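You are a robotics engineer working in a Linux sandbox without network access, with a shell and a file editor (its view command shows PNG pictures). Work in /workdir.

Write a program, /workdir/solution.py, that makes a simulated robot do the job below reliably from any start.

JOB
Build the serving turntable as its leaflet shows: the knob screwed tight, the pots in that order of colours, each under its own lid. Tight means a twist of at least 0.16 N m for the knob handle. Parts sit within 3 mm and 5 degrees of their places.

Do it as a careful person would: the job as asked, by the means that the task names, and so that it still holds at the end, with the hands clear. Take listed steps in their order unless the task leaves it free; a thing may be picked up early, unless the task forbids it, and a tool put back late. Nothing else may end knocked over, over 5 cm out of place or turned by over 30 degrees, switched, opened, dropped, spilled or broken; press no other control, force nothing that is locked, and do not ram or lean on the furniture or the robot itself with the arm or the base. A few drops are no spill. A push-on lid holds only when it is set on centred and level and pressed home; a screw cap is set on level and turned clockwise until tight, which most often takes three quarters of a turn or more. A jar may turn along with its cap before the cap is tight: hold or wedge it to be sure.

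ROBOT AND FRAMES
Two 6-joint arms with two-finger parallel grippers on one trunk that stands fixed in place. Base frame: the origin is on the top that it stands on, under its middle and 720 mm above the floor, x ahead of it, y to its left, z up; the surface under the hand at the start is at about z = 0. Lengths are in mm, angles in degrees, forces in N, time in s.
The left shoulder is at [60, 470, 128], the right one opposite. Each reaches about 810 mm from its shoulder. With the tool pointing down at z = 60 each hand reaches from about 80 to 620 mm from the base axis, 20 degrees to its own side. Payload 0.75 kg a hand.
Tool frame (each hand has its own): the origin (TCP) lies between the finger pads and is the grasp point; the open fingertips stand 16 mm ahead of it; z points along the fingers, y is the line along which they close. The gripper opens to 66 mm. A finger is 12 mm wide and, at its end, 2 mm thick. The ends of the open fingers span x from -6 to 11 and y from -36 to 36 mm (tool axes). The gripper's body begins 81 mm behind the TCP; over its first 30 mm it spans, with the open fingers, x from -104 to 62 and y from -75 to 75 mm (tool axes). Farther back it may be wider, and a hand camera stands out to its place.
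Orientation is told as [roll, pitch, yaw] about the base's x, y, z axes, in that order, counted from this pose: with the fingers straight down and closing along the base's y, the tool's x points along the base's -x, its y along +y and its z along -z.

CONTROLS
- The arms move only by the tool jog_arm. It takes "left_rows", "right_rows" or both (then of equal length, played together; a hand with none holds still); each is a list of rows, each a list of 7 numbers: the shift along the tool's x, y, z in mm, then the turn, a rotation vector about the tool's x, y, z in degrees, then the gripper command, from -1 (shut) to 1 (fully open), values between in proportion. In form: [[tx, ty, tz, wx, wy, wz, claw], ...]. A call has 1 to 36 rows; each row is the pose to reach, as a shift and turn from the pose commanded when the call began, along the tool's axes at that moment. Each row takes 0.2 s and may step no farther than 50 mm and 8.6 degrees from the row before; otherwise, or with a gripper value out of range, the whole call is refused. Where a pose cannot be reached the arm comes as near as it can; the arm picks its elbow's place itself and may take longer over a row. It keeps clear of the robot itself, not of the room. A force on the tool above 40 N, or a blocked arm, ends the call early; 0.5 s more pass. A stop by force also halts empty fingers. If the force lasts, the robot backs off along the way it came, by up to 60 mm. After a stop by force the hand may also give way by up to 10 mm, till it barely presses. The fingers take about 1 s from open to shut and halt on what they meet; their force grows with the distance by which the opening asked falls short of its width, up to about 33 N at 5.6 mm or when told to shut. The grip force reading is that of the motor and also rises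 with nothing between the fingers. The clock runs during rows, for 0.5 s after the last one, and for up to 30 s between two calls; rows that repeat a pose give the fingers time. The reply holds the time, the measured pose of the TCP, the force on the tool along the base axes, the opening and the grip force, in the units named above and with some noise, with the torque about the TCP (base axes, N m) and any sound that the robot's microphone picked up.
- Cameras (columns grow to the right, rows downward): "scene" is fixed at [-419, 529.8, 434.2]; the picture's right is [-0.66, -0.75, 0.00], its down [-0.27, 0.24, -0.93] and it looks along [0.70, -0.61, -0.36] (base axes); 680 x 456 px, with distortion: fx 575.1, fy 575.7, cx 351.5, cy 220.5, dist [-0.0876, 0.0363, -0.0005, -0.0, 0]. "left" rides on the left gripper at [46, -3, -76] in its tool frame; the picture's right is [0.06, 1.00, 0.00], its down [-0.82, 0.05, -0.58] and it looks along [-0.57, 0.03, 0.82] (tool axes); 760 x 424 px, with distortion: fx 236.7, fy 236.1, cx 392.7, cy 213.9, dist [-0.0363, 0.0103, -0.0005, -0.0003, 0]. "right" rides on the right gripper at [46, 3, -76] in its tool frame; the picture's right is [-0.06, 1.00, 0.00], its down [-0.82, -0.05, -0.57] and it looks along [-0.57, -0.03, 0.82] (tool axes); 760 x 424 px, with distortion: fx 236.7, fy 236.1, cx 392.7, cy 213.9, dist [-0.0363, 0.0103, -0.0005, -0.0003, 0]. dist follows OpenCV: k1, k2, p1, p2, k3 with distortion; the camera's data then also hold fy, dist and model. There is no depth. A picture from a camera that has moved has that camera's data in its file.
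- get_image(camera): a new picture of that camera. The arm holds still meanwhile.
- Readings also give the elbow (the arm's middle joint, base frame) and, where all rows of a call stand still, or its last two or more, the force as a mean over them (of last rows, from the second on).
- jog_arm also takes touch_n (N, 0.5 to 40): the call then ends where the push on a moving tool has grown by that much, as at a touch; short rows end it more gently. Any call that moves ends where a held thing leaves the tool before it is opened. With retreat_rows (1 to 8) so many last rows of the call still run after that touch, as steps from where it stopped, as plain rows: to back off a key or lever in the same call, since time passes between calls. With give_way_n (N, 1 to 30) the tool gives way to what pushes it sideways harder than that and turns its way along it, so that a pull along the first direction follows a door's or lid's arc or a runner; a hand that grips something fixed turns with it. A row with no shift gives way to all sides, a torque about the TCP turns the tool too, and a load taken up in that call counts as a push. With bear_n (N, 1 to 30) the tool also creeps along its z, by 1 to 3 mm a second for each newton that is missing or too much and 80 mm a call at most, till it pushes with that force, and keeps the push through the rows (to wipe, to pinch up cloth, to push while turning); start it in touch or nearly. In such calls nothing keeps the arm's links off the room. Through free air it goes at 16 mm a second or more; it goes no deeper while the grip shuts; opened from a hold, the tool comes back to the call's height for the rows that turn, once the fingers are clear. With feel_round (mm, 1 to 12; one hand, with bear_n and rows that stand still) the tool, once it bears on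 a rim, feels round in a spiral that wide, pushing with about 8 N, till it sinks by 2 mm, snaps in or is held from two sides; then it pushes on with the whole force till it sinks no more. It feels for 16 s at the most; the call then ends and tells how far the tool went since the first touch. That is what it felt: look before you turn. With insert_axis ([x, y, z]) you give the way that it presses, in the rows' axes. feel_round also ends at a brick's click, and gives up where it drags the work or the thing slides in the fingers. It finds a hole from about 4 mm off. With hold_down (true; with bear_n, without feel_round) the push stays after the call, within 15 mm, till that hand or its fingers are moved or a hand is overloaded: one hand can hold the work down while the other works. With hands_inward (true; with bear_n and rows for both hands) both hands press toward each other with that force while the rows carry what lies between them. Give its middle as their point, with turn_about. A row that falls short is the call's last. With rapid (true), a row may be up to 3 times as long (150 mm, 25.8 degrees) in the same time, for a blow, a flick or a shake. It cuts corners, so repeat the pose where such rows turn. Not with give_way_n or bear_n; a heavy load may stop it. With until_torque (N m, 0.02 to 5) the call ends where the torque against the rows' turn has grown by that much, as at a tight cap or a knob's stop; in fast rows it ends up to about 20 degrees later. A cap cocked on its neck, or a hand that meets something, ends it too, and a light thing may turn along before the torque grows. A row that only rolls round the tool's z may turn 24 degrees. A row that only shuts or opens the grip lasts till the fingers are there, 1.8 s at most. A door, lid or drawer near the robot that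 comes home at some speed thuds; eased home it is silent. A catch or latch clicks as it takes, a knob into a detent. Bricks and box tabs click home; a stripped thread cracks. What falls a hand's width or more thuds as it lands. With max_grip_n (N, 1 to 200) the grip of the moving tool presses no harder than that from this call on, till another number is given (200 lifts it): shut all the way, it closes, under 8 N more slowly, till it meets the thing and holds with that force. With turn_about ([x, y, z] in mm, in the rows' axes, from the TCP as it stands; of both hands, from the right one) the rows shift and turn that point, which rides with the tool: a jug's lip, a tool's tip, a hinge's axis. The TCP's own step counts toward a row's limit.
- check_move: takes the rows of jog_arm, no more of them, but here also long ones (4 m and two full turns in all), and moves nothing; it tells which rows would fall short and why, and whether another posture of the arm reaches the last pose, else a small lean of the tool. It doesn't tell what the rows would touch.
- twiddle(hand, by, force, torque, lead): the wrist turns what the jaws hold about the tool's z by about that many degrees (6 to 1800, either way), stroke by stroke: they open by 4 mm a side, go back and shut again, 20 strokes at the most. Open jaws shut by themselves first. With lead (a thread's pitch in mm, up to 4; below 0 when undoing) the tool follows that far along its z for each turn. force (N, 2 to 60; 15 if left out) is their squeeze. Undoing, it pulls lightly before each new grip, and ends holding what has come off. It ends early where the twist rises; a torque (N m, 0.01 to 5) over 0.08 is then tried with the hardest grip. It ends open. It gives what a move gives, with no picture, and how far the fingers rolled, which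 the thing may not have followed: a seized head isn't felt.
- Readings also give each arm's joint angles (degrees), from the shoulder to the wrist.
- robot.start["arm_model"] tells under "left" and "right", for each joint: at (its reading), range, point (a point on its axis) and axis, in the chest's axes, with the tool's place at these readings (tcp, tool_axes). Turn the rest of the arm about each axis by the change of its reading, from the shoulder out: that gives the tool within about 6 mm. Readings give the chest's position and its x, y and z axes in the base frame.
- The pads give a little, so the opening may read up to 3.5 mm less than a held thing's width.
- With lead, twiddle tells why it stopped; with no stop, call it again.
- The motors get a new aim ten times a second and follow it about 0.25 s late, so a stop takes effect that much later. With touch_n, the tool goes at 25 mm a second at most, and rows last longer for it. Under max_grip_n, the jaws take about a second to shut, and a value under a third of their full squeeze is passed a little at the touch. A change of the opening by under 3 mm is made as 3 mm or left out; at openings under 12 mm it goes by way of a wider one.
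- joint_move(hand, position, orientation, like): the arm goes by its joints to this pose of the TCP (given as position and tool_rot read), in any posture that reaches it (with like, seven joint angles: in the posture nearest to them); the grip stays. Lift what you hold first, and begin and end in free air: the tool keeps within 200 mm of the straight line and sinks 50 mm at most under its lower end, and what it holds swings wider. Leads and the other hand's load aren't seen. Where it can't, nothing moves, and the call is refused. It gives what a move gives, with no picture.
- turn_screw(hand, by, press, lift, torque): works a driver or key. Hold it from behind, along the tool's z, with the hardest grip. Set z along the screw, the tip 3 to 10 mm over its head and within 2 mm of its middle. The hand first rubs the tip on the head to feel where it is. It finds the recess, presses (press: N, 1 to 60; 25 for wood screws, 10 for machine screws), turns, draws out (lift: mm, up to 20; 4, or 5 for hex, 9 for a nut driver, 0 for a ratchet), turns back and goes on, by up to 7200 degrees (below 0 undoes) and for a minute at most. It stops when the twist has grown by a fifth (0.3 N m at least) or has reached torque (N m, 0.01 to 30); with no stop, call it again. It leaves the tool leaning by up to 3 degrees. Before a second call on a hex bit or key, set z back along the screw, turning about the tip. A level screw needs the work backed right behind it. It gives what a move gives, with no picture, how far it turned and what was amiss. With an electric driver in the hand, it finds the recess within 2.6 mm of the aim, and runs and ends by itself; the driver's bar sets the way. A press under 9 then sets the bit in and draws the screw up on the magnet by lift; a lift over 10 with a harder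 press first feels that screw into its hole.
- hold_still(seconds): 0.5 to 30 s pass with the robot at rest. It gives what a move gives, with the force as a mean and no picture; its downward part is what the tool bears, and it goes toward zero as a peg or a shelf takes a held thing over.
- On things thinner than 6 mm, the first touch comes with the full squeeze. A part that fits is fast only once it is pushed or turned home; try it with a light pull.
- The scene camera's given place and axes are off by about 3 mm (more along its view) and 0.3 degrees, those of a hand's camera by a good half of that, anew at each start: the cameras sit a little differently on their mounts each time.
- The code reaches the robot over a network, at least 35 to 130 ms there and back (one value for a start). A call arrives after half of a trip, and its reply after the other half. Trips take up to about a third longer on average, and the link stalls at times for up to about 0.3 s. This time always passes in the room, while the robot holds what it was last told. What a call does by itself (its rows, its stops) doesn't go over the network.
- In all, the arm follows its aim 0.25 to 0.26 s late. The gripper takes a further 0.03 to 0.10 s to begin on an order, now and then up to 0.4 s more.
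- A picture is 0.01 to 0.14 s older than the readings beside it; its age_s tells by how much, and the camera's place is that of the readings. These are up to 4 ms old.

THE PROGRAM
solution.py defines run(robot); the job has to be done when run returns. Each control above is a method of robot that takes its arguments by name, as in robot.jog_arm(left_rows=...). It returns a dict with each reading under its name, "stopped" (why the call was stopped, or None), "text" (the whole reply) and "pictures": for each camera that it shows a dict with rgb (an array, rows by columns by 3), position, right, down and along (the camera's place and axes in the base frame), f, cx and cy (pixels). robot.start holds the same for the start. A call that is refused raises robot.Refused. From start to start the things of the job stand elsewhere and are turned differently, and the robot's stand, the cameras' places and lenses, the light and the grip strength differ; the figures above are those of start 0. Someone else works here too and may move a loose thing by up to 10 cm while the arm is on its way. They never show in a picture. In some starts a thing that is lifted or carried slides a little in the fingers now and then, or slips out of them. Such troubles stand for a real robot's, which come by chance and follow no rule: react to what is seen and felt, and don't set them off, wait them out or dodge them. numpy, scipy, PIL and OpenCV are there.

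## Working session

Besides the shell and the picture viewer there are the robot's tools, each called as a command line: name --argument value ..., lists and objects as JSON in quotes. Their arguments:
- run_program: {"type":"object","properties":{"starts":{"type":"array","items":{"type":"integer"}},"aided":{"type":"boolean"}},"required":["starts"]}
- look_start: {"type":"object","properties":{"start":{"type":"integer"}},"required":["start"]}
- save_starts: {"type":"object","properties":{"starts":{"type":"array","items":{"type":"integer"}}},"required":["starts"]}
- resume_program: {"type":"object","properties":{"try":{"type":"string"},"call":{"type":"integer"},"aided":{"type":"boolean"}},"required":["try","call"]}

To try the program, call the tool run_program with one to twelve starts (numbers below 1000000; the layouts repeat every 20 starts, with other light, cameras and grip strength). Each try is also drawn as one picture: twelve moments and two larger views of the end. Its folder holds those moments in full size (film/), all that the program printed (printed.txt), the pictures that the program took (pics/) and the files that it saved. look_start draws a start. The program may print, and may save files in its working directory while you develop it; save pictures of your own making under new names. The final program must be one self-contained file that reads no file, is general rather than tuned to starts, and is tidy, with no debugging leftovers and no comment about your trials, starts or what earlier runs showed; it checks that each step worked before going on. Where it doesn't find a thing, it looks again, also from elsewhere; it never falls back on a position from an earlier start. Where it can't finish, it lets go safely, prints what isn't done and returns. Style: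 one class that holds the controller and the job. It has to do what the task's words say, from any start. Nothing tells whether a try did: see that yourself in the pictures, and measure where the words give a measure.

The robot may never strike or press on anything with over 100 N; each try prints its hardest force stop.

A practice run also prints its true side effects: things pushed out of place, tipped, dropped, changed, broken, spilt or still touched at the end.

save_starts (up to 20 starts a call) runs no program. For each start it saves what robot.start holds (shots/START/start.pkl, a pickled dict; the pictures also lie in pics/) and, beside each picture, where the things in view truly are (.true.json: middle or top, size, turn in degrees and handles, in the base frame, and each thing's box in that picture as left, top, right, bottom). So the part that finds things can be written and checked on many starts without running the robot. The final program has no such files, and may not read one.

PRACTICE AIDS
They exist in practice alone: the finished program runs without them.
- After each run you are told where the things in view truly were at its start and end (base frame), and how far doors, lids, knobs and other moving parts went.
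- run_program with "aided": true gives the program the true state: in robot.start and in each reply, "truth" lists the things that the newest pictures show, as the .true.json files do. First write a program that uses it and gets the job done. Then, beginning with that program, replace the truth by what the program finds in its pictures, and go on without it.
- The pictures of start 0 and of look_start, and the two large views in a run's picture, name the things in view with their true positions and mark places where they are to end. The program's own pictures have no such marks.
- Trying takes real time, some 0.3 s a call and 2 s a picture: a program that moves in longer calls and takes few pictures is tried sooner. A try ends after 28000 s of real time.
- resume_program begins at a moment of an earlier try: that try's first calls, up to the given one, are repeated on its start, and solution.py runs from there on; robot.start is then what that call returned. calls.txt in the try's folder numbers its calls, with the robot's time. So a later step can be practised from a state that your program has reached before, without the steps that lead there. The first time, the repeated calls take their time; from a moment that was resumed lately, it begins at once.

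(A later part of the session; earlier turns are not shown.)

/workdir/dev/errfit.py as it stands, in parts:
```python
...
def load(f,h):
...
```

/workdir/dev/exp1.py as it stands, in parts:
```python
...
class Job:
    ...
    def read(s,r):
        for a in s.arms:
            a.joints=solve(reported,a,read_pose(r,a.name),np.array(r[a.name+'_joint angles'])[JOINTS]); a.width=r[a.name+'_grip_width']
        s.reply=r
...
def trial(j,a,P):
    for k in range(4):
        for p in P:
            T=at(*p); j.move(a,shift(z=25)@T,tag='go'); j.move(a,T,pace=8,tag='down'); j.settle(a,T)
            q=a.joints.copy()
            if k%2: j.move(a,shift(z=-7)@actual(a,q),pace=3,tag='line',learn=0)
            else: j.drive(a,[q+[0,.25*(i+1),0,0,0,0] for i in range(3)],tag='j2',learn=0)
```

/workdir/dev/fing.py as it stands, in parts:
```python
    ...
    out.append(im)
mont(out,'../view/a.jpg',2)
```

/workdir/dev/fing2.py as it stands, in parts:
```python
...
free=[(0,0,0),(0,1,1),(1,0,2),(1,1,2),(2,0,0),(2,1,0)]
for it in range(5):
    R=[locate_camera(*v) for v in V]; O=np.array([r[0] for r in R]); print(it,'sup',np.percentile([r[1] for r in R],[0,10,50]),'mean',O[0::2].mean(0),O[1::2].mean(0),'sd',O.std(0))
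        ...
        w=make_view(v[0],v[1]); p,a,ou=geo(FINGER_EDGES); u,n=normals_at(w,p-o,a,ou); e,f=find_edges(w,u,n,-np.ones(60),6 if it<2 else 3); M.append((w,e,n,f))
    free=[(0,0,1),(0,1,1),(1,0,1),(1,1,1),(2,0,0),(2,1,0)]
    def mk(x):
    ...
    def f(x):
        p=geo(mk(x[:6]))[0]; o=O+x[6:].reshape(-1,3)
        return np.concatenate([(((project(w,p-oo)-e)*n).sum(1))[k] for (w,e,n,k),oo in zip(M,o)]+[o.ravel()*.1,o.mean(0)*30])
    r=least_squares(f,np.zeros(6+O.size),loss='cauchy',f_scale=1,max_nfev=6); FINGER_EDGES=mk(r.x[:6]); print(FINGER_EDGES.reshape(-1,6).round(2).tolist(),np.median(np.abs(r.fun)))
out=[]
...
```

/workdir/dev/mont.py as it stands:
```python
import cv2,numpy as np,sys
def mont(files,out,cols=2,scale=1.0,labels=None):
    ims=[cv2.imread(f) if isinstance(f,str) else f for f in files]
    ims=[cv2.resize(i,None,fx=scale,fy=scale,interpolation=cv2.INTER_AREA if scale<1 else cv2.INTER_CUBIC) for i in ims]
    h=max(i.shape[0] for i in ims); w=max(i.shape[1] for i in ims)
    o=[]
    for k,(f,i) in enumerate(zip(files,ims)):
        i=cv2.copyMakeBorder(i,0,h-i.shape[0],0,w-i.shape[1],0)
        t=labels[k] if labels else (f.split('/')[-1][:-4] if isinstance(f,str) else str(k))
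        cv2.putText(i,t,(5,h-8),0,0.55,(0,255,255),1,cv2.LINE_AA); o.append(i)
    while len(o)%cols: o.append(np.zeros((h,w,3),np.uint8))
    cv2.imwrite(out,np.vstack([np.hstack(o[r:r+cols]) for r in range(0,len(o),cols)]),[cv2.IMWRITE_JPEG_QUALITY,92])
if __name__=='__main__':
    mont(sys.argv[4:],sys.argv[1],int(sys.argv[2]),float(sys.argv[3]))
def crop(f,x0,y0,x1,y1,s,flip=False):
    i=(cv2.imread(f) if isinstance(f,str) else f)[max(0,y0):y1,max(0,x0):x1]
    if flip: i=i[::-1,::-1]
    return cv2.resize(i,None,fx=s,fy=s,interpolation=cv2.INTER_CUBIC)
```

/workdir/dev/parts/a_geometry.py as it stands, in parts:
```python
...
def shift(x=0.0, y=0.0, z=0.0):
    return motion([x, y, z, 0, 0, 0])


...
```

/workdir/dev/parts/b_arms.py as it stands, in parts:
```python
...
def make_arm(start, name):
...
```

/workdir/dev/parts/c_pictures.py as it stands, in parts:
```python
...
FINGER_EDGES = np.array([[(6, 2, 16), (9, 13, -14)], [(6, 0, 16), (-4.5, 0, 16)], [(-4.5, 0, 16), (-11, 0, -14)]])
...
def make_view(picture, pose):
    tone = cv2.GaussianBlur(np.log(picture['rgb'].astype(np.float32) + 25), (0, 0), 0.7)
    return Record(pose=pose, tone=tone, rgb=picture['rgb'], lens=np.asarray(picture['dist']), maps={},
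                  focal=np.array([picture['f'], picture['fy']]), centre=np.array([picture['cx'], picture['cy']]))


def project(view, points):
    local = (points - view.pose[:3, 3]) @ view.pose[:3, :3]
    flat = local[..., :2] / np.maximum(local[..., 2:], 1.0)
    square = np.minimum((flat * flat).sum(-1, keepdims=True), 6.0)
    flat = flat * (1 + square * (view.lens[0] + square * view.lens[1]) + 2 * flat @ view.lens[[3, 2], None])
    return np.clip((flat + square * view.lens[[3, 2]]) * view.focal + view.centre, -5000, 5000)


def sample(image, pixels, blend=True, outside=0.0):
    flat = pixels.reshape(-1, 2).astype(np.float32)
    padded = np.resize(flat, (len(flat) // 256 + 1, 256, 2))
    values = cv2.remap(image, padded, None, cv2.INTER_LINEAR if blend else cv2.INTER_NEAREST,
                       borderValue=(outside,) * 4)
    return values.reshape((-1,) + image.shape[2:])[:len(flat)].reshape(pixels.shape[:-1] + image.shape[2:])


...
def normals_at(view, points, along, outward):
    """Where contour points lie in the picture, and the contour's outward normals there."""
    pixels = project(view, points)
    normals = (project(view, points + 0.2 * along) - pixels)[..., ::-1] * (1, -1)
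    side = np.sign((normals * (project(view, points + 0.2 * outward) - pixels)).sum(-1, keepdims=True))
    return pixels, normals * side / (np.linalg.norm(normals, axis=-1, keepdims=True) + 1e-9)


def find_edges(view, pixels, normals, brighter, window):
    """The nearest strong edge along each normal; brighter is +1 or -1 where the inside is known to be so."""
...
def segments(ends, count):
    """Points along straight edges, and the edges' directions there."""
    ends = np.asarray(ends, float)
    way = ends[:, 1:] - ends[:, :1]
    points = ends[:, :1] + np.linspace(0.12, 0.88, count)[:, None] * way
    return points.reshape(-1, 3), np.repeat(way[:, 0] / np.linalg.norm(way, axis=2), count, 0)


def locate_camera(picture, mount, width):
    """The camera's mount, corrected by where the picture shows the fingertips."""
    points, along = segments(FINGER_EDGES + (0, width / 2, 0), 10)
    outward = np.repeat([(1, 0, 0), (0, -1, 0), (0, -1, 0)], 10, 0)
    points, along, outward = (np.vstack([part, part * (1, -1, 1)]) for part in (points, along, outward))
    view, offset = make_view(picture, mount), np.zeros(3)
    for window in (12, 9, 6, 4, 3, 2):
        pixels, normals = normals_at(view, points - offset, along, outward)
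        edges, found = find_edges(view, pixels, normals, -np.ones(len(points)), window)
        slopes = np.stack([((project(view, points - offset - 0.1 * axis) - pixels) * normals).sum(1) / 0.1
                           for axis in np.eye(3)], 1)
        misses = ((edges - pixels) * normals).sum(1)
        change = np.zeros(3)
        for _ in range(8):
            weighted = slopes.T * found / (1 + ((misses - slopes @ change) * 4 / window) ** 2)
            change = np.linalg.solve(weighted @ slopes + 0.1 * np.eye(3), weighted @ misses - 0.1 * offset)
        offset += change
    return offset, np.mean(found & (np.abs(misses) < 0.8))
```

View /workdir/view/a.jpg

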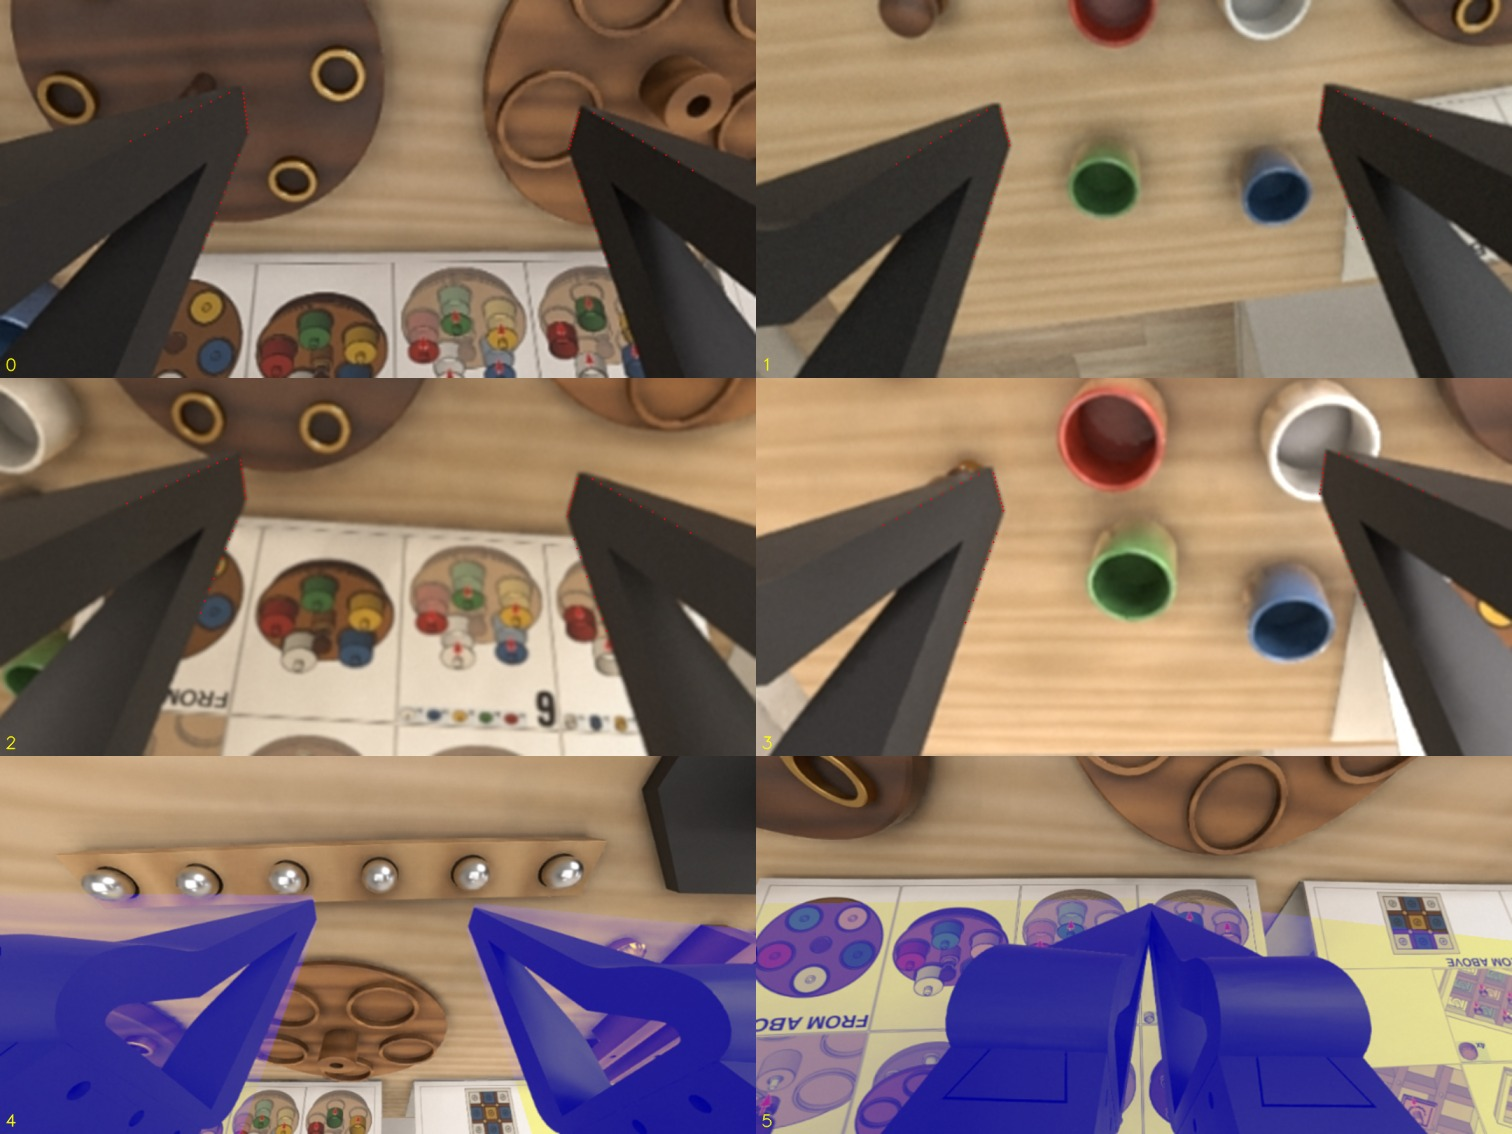

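```bash
cd /workdir/dev && cat > fing3.py <<'E'
import pickle,glob
from mont import *
for p in('a_geometry','b_arms','c_pictures'): exec(open(f'/workdir/dev/parts/{p}.py').read())
np.set_printoptions(precision=2,suppress=True,linewidth=200)
S=[pickle.load(open(f'../shots/{s}/start.pkl','rb')) for s in range(20)]+[pickle.load(open(f,'rb'))['start'] for f in glob.glob('../runs/00[78]*/log.pkl')]
def rays(v,u):
    K=np.array([[v.focal[0],0,v.centre[0]],[0,v.focal[1],v.centre[1]],[0,0,1]]); n=cv2.undistortPoints(np.array(u,float).reshape(-1,1,2),K,v.lens).reshape(-1,2)
    return np.c_[n,np.ones(len(n))]@v.pose[:3,:3].T
ALL=[]
for h in('right','left'):
  for s in S:
    v=make_view(s['pictures'][h],make_arm(s,h).mount); a=v.rgb.astype(int)
    g=cv2.GaussianBlur(v.rgb,(0,0),1).astype(int); m=((g.max(2)<110)&(g[...,0]-g[...,2]<14)&(g[...,2]-g[...,0]<18)).astype(np.uint8); m=cv2.morphologyEx(m,cv2.MORPH_OPEN,np.ones((3,3)))
    n,l=cv2.connectedComponents(m)
    for sg,seed in((-1,(330,150)),(1,(330,640))):
        k=l==l[seed]
        c=max(cv2.findContours(k.astype(np.uint8),0,1)[0],key=len)[:,0].astype(float); c=c[(c[:,1]>120)&(c[:,1]<330)&(np.abs(c[:,0]-392)<330)]
        if len(c)<50: continue
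        d=rays(v,c); X=v.pose[:3,3]+d*((sg*33-v.pose[1,3])/d[:,1])[:,None]
        near=X[np.argmax(X[:,2]+X[:,0]*.6)]; far=X[np.argmax(X[:,2]-X[:,0]*.9)]
        inner=X[(X[:,0]<0)&(np.abs(X[:,2]+14)<1)]; top=X[(X[:,0]>5)&(np.abs(X[:,2]+14)<1)]; top2=X[(X[:,0]>5)&(np.abs(X[:,2]+44)<.5)]; in2=X[(X[:,0]<0)&(np.abs(X[:,2]+35)<1)]
        ALL.append([h=='left',sg,near[0],near[2],far[0],far[2]]+[np.median(x[:,0]) if len(x) else np.nan for x in(inner,in2,top,top2)])
A=np.array(ALL)
for h in(0,1):
    for sg in(-1,1): k=(A[:,0]==h)&(A[:,1]==sg); print(h,sg,k.sum(),np.nanmedian(A[k,2:],0),np.nanmedian(np.abs(A[k,2:]-np.nanmedian(A[k,2:],0)),0)*1.48)
print(np.nanmedian(A[:,2:],0))
E
python3 fing3.py
```

```text
0 -1 27 [  7.27  15.37   0.44  15.58  -6.27 -10.71  15.98  25.45] [2.92 2.92 2.66 3.22 2.81 2.54 1.24 2.44]
0 1 28 [ 8.52  7.6   2.66  6.57 -3.38 -5.75 15.77 25.52] [2.77 7.94 4.17 7.76 2.33 2.27 3.41 2.91]
1 -1 28 [ 7.55 13.51  0.33 12.66 -4.46 -9.07 17.75 27.64] [3.42 7.31 2.71 7.57 2.71 1.88 2.08 2.48]
1 1 28 [ 9.39 12.25  2.84 12.04 -3.82 -8.39 17.2  25.04] [1.19 2.36 2.26 3.51 1.08 1.8  1.45 1.81]
[ 8.29 12.22  1.84 11.46 -4.37 -8.57 16.77 25.73]
```

```bash
cd /workdir/dev && python3 - <<'E'
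import re
s=open('parts/c_pictures.py').read()
s=re.sub(r'FINGER_EDGES = .*','FINGER_EDGES = np.array([[(7, 1, 16), (12, 7, -14)], [(7, 0, 16), (-0.8, 0, 16)], [(-0.8, 0, 16), (-5.5, 0, -14)]])',s)
s=re.sub(r'FINGER_HULL = .*\n.*\n','FINGER_HULL = np.array([(8.5, -1, 17), (8.5, 3, 17), (-2, -1, 17), (-16, -1, -62), (0, -1, -66), (16, 24, -30),\n                        (15, 90, -36), (0, 60, -66)])\n',s)
open('parts/c_pictures.py','w').write(s)
s=open('fing2.py').read()
s=s.replace('free=[(0,0,1),(0,1,1),(1,0,1),(1,1,1),(2,0,0),(2,1,0)]','free=[(0,0,0),(0,1,0),(1,0,1),(1,1,1),(2,0,0),(2,1,0)]').replace('o.mean(0)*30','np.median(O,0)*30+(o-O).mean(0)*30').replace('max_nfev=6','max_nfev=25,x_scale="jac"').replace('range(5)','range(4)')
open('fing2.py','w').write(s)
E
python3 fing2.py
```

```text
0 sup [0.37 0.43 0.53] mean [-1.69 -0.7  -0.76] [-0.8  -0.71 -0.07] sd [1.13 0.91 1.78]
[[9.78, 1.0, 16.0, 14.06, 7.0, -14.0], [7.0, -1.14, 16.0, -0.8, -1.17, 16.0], [-1.03, 0.0, 16.0, -6.16, 0.0, -14.0]] 0.16916051616878758
1 sup [0.37 0.75 0.83] mean [-0.24 -0.45  2.94] [ 0.81 -0.78  3.41] sd [1.2  0.85 1.53]
[[9.8, 1.0, 16.0, 14.11, 7.0, -14.0], [7.0, -1.52, 16.0, -0.8, -1.1, 16.0], [-1.26, 0.0, 16.0, -6.41, 0.0, -14.0]] 0.18565956288837027
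2 sup [0.4  0.72 0.83] mean [-0.35 -0.44  3.52] [ 0.67 -0.79  3.98] sd [1.16 0.85 1.53]
[[9.74, 1.0, 16.0, 14.11, 7.0, -14.0], [7.0, -1.54, 16.0, -0.8, -1.03, 16.0], [-1.25, 0.0, 16.0, -6.44, 0.0, -14.0]] 0.18316581441260604
3 sup [0.4  0.68 0.83] mean [-0.37 -0.44  3.48] [ 0.65 -0.78  3.92] sd [1.16 0.85 1.52]
[[9.72, 1.0, 16.0, 14.1, 7.0, -14.0], [7.0, -1.52, 16.0, -0.8, -1.03, 16.0], [-1.24, 0.0, 16.0, -6.43, 0.0, -14.0]] 0.17733449684402725
[-1.18  0.32  3.91  0.93] [0.01 0.03 0.07 0.05]
[ 0.34 -0.83  4.35  0.8 ] [0.69 0.08 2.02 0.19]
[ 0.33 -1.43  1.14  0.95] [0.48 0.02 0.14 0.18]
[ 1.91 -1.56  5.35  0.94] [0.08 0.01 0.16 0.18]
[-0.45  0.09  2.77  0.96] [0.02 0.04 0.08 0.03]
[ 2.49 -0.86  3.09  0.82] [0.48 0.08 1.3  0.2 ]
[-1.86 -1.66  9.3   0.94] [0.17 0.63 1.9  0.17]
[-0.22  0.62  4.65  0.85] [0.63 0.07 0.66 0.18]
```

View /workdir/view/a.jpg

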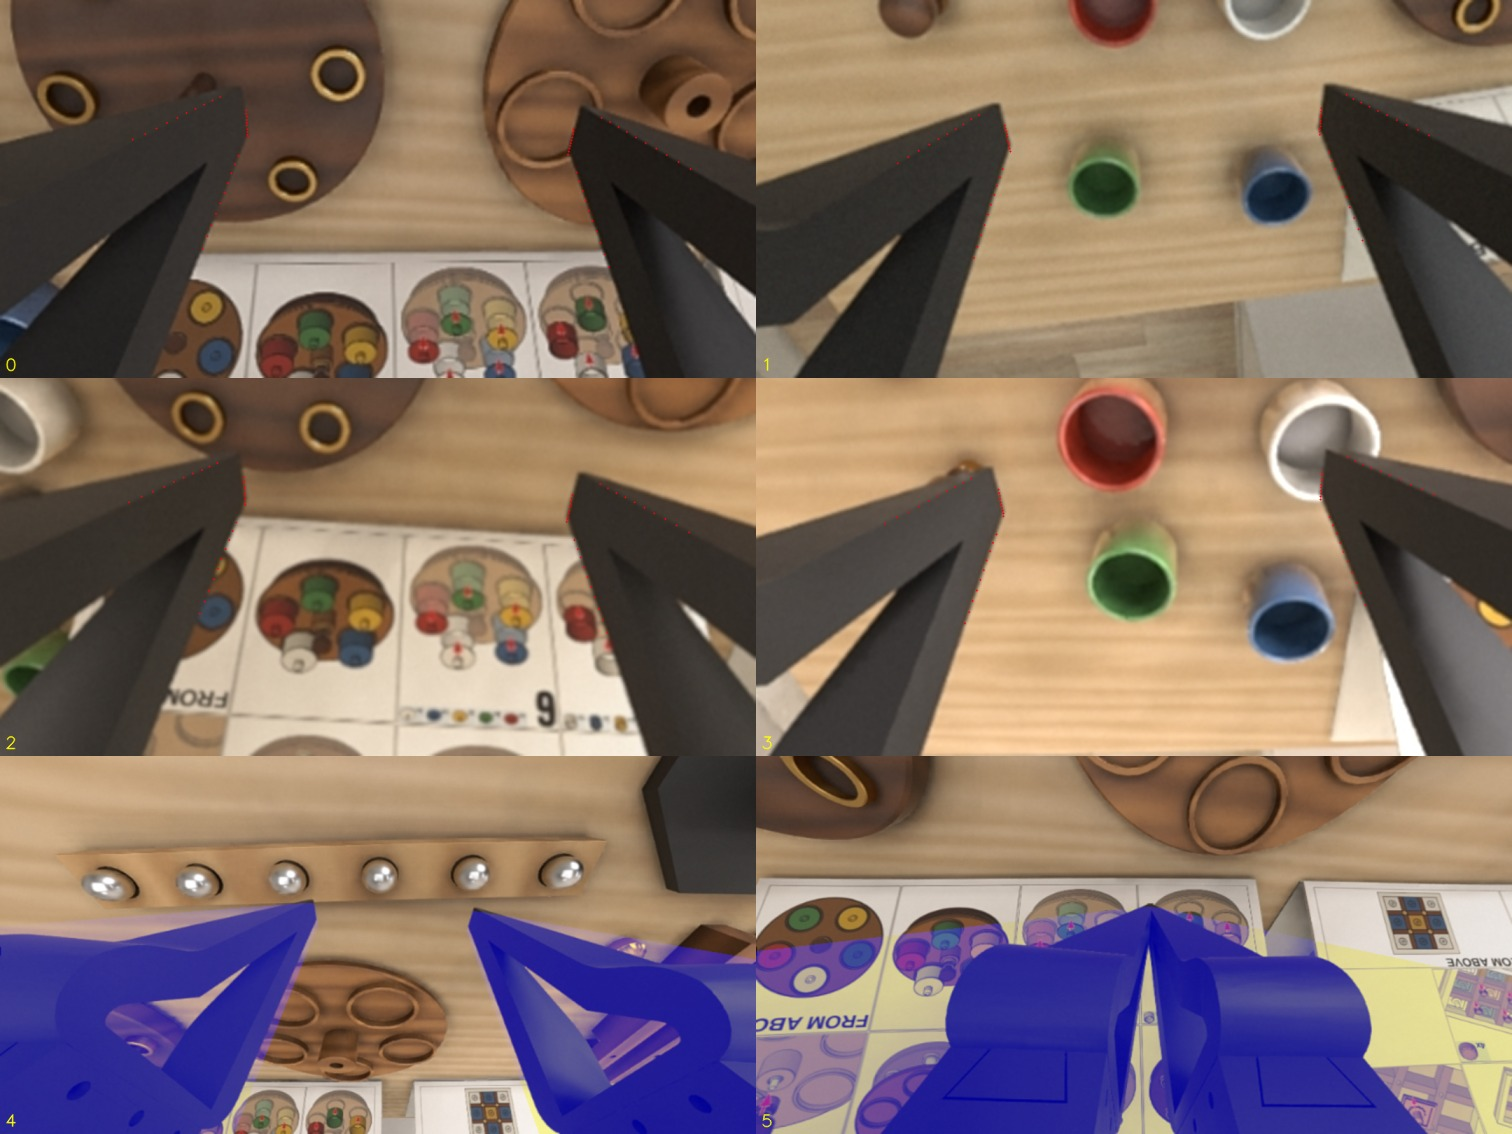

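```bash
cd /workdir/dev && python3 - <<'E'
import re
s=open('parts/c_pictures.py').read()
s=re.sub(r'FINGER_EDGES = .*','FINGER_EDGES = np.array([[(9.5, 1, 16), (18, 7, -14)], [(9.5, 0, 16), (-0.8, 0, 16)], [(-0.8, 0, 16), (-5.5, 0, -14)]])',s)
s=re.sub(r'FINGER_HULL = .*\n.*\n','FINGER_HULL = np.array([(11.5, -1, 17), (11.5, 3, 17), (-2, -1, 17), (-16, -1, -62), (0, -1, -66), (18, 24, -30),\n                        (15, 90, -36), (0, 60, -66)])\n',s)
s=s[:s.index('def locate_camera')]+'''def camera_offset(pictures, mount):
    """How far the camera sits from its given place, by where its pictures show the open fingertips."""
    view = make_view(pictures[0], mount)
    grey = cv2.GaussianBlur(np.mean([picture['rgb'] for picture in pictures], (0, 3)).astype(np.float32), (0, 0), 1)
    points, along = segments(FINGER_EDGES + (0, OPEN / 2, 0), 10)
    outward = np.repeat([(1, 0, 0), (0, -1, 0), (0, -1, 0)], 10, 0)
    points, along, outward = (np.vstack([part, part * (1, -1, 1)]) for part in (points, along, outward))
    grid, best = np.mgrid[-6:7, -6:7, -6:7].reshape(3, -1).T, np.zeros(3)
    for step in (1.0, 0.25, 0.06):
        pixels, normals = normals_at(view, points - (best + step * grid)[:, None], along, outward)
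        contrast = sample(grey, pixels + 1.2 * normals) - sample(grey, pixels - 1.2 * normals)
        best = best + step * grid[contrast.sum(1).argmax()]
    return best


'''
open('parts/c_pictures.py','w').write(s)
E
cat > fing2.py <<'E'
import pickle,glob
from scipy.optimize import least_squares
from mont import *
for p in('a_geometry','b_arms','c_pictures'): exec(open(f'/workdir/dev/parts/{p}.py').read())
np.set_printoptions(precision=2,suppress=True,linewidth=200)
S=[pickle.load(open(f'../shots/{s}/start.pkl','rb')) for s in range(20)]
V=[([s['pictures'][h]],make_arm(s,h).mount) for s in S for h in('left','right')]
for f in sorted(glob.glob('../runs/00[78]*/log.pkl')):
    D=pickle.load(open(f,'rb')); V+=[([p['pic'] for p in D['pics'] if p['h']==h],make_arm(D['start'],h).mount) for h in('left','right')]
def geo(E):
    p,a=segments(E+(0,33,0),10); o=np.repeat([(1,0,0),(0,-1,0),(0,-1,0)],10,0); return [np.vstack([x,x*(1,-1,1)]) for x in(p,a,o)]
for it in range(4):
    O=np.array([camera_offset(*v) for v in V]); print(it,'mean',np.median(O[0::2],0),np.median(O[1::2],0),'sd',O.std(0),np.abs(O).max(0))
    M=[]; med=np.median(O,0)
    for v,o in zip(V,O):
        w=make_view(v[0][0],v[1]); w.tone=cv2.GaussianBlur(np.mean([p['rgb'] for p in v[0]],0).astype(np.float32),(0,0),1)/100
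        p,a,ou=geo(FINGER_EDGES); u,n=normals_at(w,p-o,a,ou); e,f=find_edges(w,u,n,-np.ones(60),4); M.append((w,e,n,f))
    free=[(0,0,0),(0,1,0),(1,0,1),(1,1,1),(2,0,0),(2,1,0)]
    def mk(x):
        E=FINGER_EDGES.copy()
        for k,d in zip(free,x): E[k]+=d
        return E
    f=lambda x: np.concatenate([(((project(w,geo(mk(x))[0]-(oo-med))-e)*n).sum(1))[k] for (w,e,n,k),oo in zip(M,O)])
    r=least_squares(f,np.zeros(6),loss='soft_l1'); FINGER_EDGES=mk(r.x); print(FINGER_EDGES.reshape(-1,6).round(2).tolist(),np.median(np.abs(r.fun)))
print(O[40:]); print(O[[0,1,10,11]])
out=[]
for i in(0,1,10,37):
    v=V[i]; o=camera_offset(*v); w=make_view(v[0][0],shift(*o)@v[1]); im=crop(w.rgb[...,::-1].copy(),220,140,560,260,3)
    for u in project(w,geo(FINGER_EDGES)[0]): cv2.circle(im,tuple(((u+.5-(220,140))*3).astype(int).tolist()),2,(0,0,255),-1)
    out.append(im)
mont(out,'../view/a.jpg',2,.7)
E
python3 fing2.py
```

```text
0 mean [-0.03 -0.43 -0.62] [ 0.81 -0.81  0.16] sd [1.22 0.84 1.59] [3.56 2.31 5.81]
[[9.4, 1.0, 16.0, 17.33, 7.0, -14.0], [9.5, 0.01, 16.0, -0.8, -0.06, 16.0], [-0.66, 0.0, 16.0, -6.03, 0.0, -14.0]] 1.3656955911838256
1 mean [-0.38 -0.43 -0.68] [ 0.47 -0.81  0.04] sd [1.21 0.83 1.59] [3.19 2.31 5.75]
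[[9.38, 1.0, 16.0, 17.3, 7.0, -14.0], [9.5, 0.01, 16.0, -0.8, -0.08, 16.0], [-0.71, 0.0, 16.0, -6.05, 0.0, -14.0]] 1.3939957752652377
2 mean [-0.38 -0.43 -0.69] [ 0.44 -0.81  0.12] sd [1.21 0.83 1.6 ] [3.19 2.31 5.81]
[[9.37, 1.0, 16.0, 17.3, 7.0, -14.0], [9.5, 0.03, 16.0, -0.8, -0.08, 16.0], [-0.73, 0.0, 16.0, -6.04, 0.0, -14.0]] 1.3849320463720625
3 mean [-0.38 -0.43 -0.69] [ 0.41 -0.81  0.  ] sd [1.22 0.84 1.6 ] [3.19 2.31 5.75]
[[9.37, 1.0, 16.0, 17.29, 7.0, -14.0], [9.5, 0.02, 16.0, -0.8, -0.08, 16.0], [-0.72, 0.0, 16.0, -6.05, 0.0, -14.0]] 1.3830324190649552
[[-1.19  0.25  0.31]
 [ 0.31 -0.81  0.88]
 [ 0.25 -1.5  -2.69]
 [ 1.75 -1.56  1.57]
 [-0.44  0.06 -1.12]
 [ 2.38 -0.81 -0.26]
 [-1.94 -1.75  5.75]
 [-0.25  0.69  1.25]
 [-0.25  1.    0.13]
 [ 1.13  0.   -0.07]
 [-0.19 -1.12  0.69]
 [-0.19 -1.75  0.75]
 [ 1.    0.06 -1.88]
 [-0.69 -1.19 -0.56]
 [-0.25 -0.19  0.75]
 [ 2.   -1.75 -0.12]]
[[ 0.87 -1.5   1.81]
 [ 3.19 -0.44 -1.75]
 [-1.   -1.    0.5 ]
 [-0.75 -0.81  2.5 ]]
```

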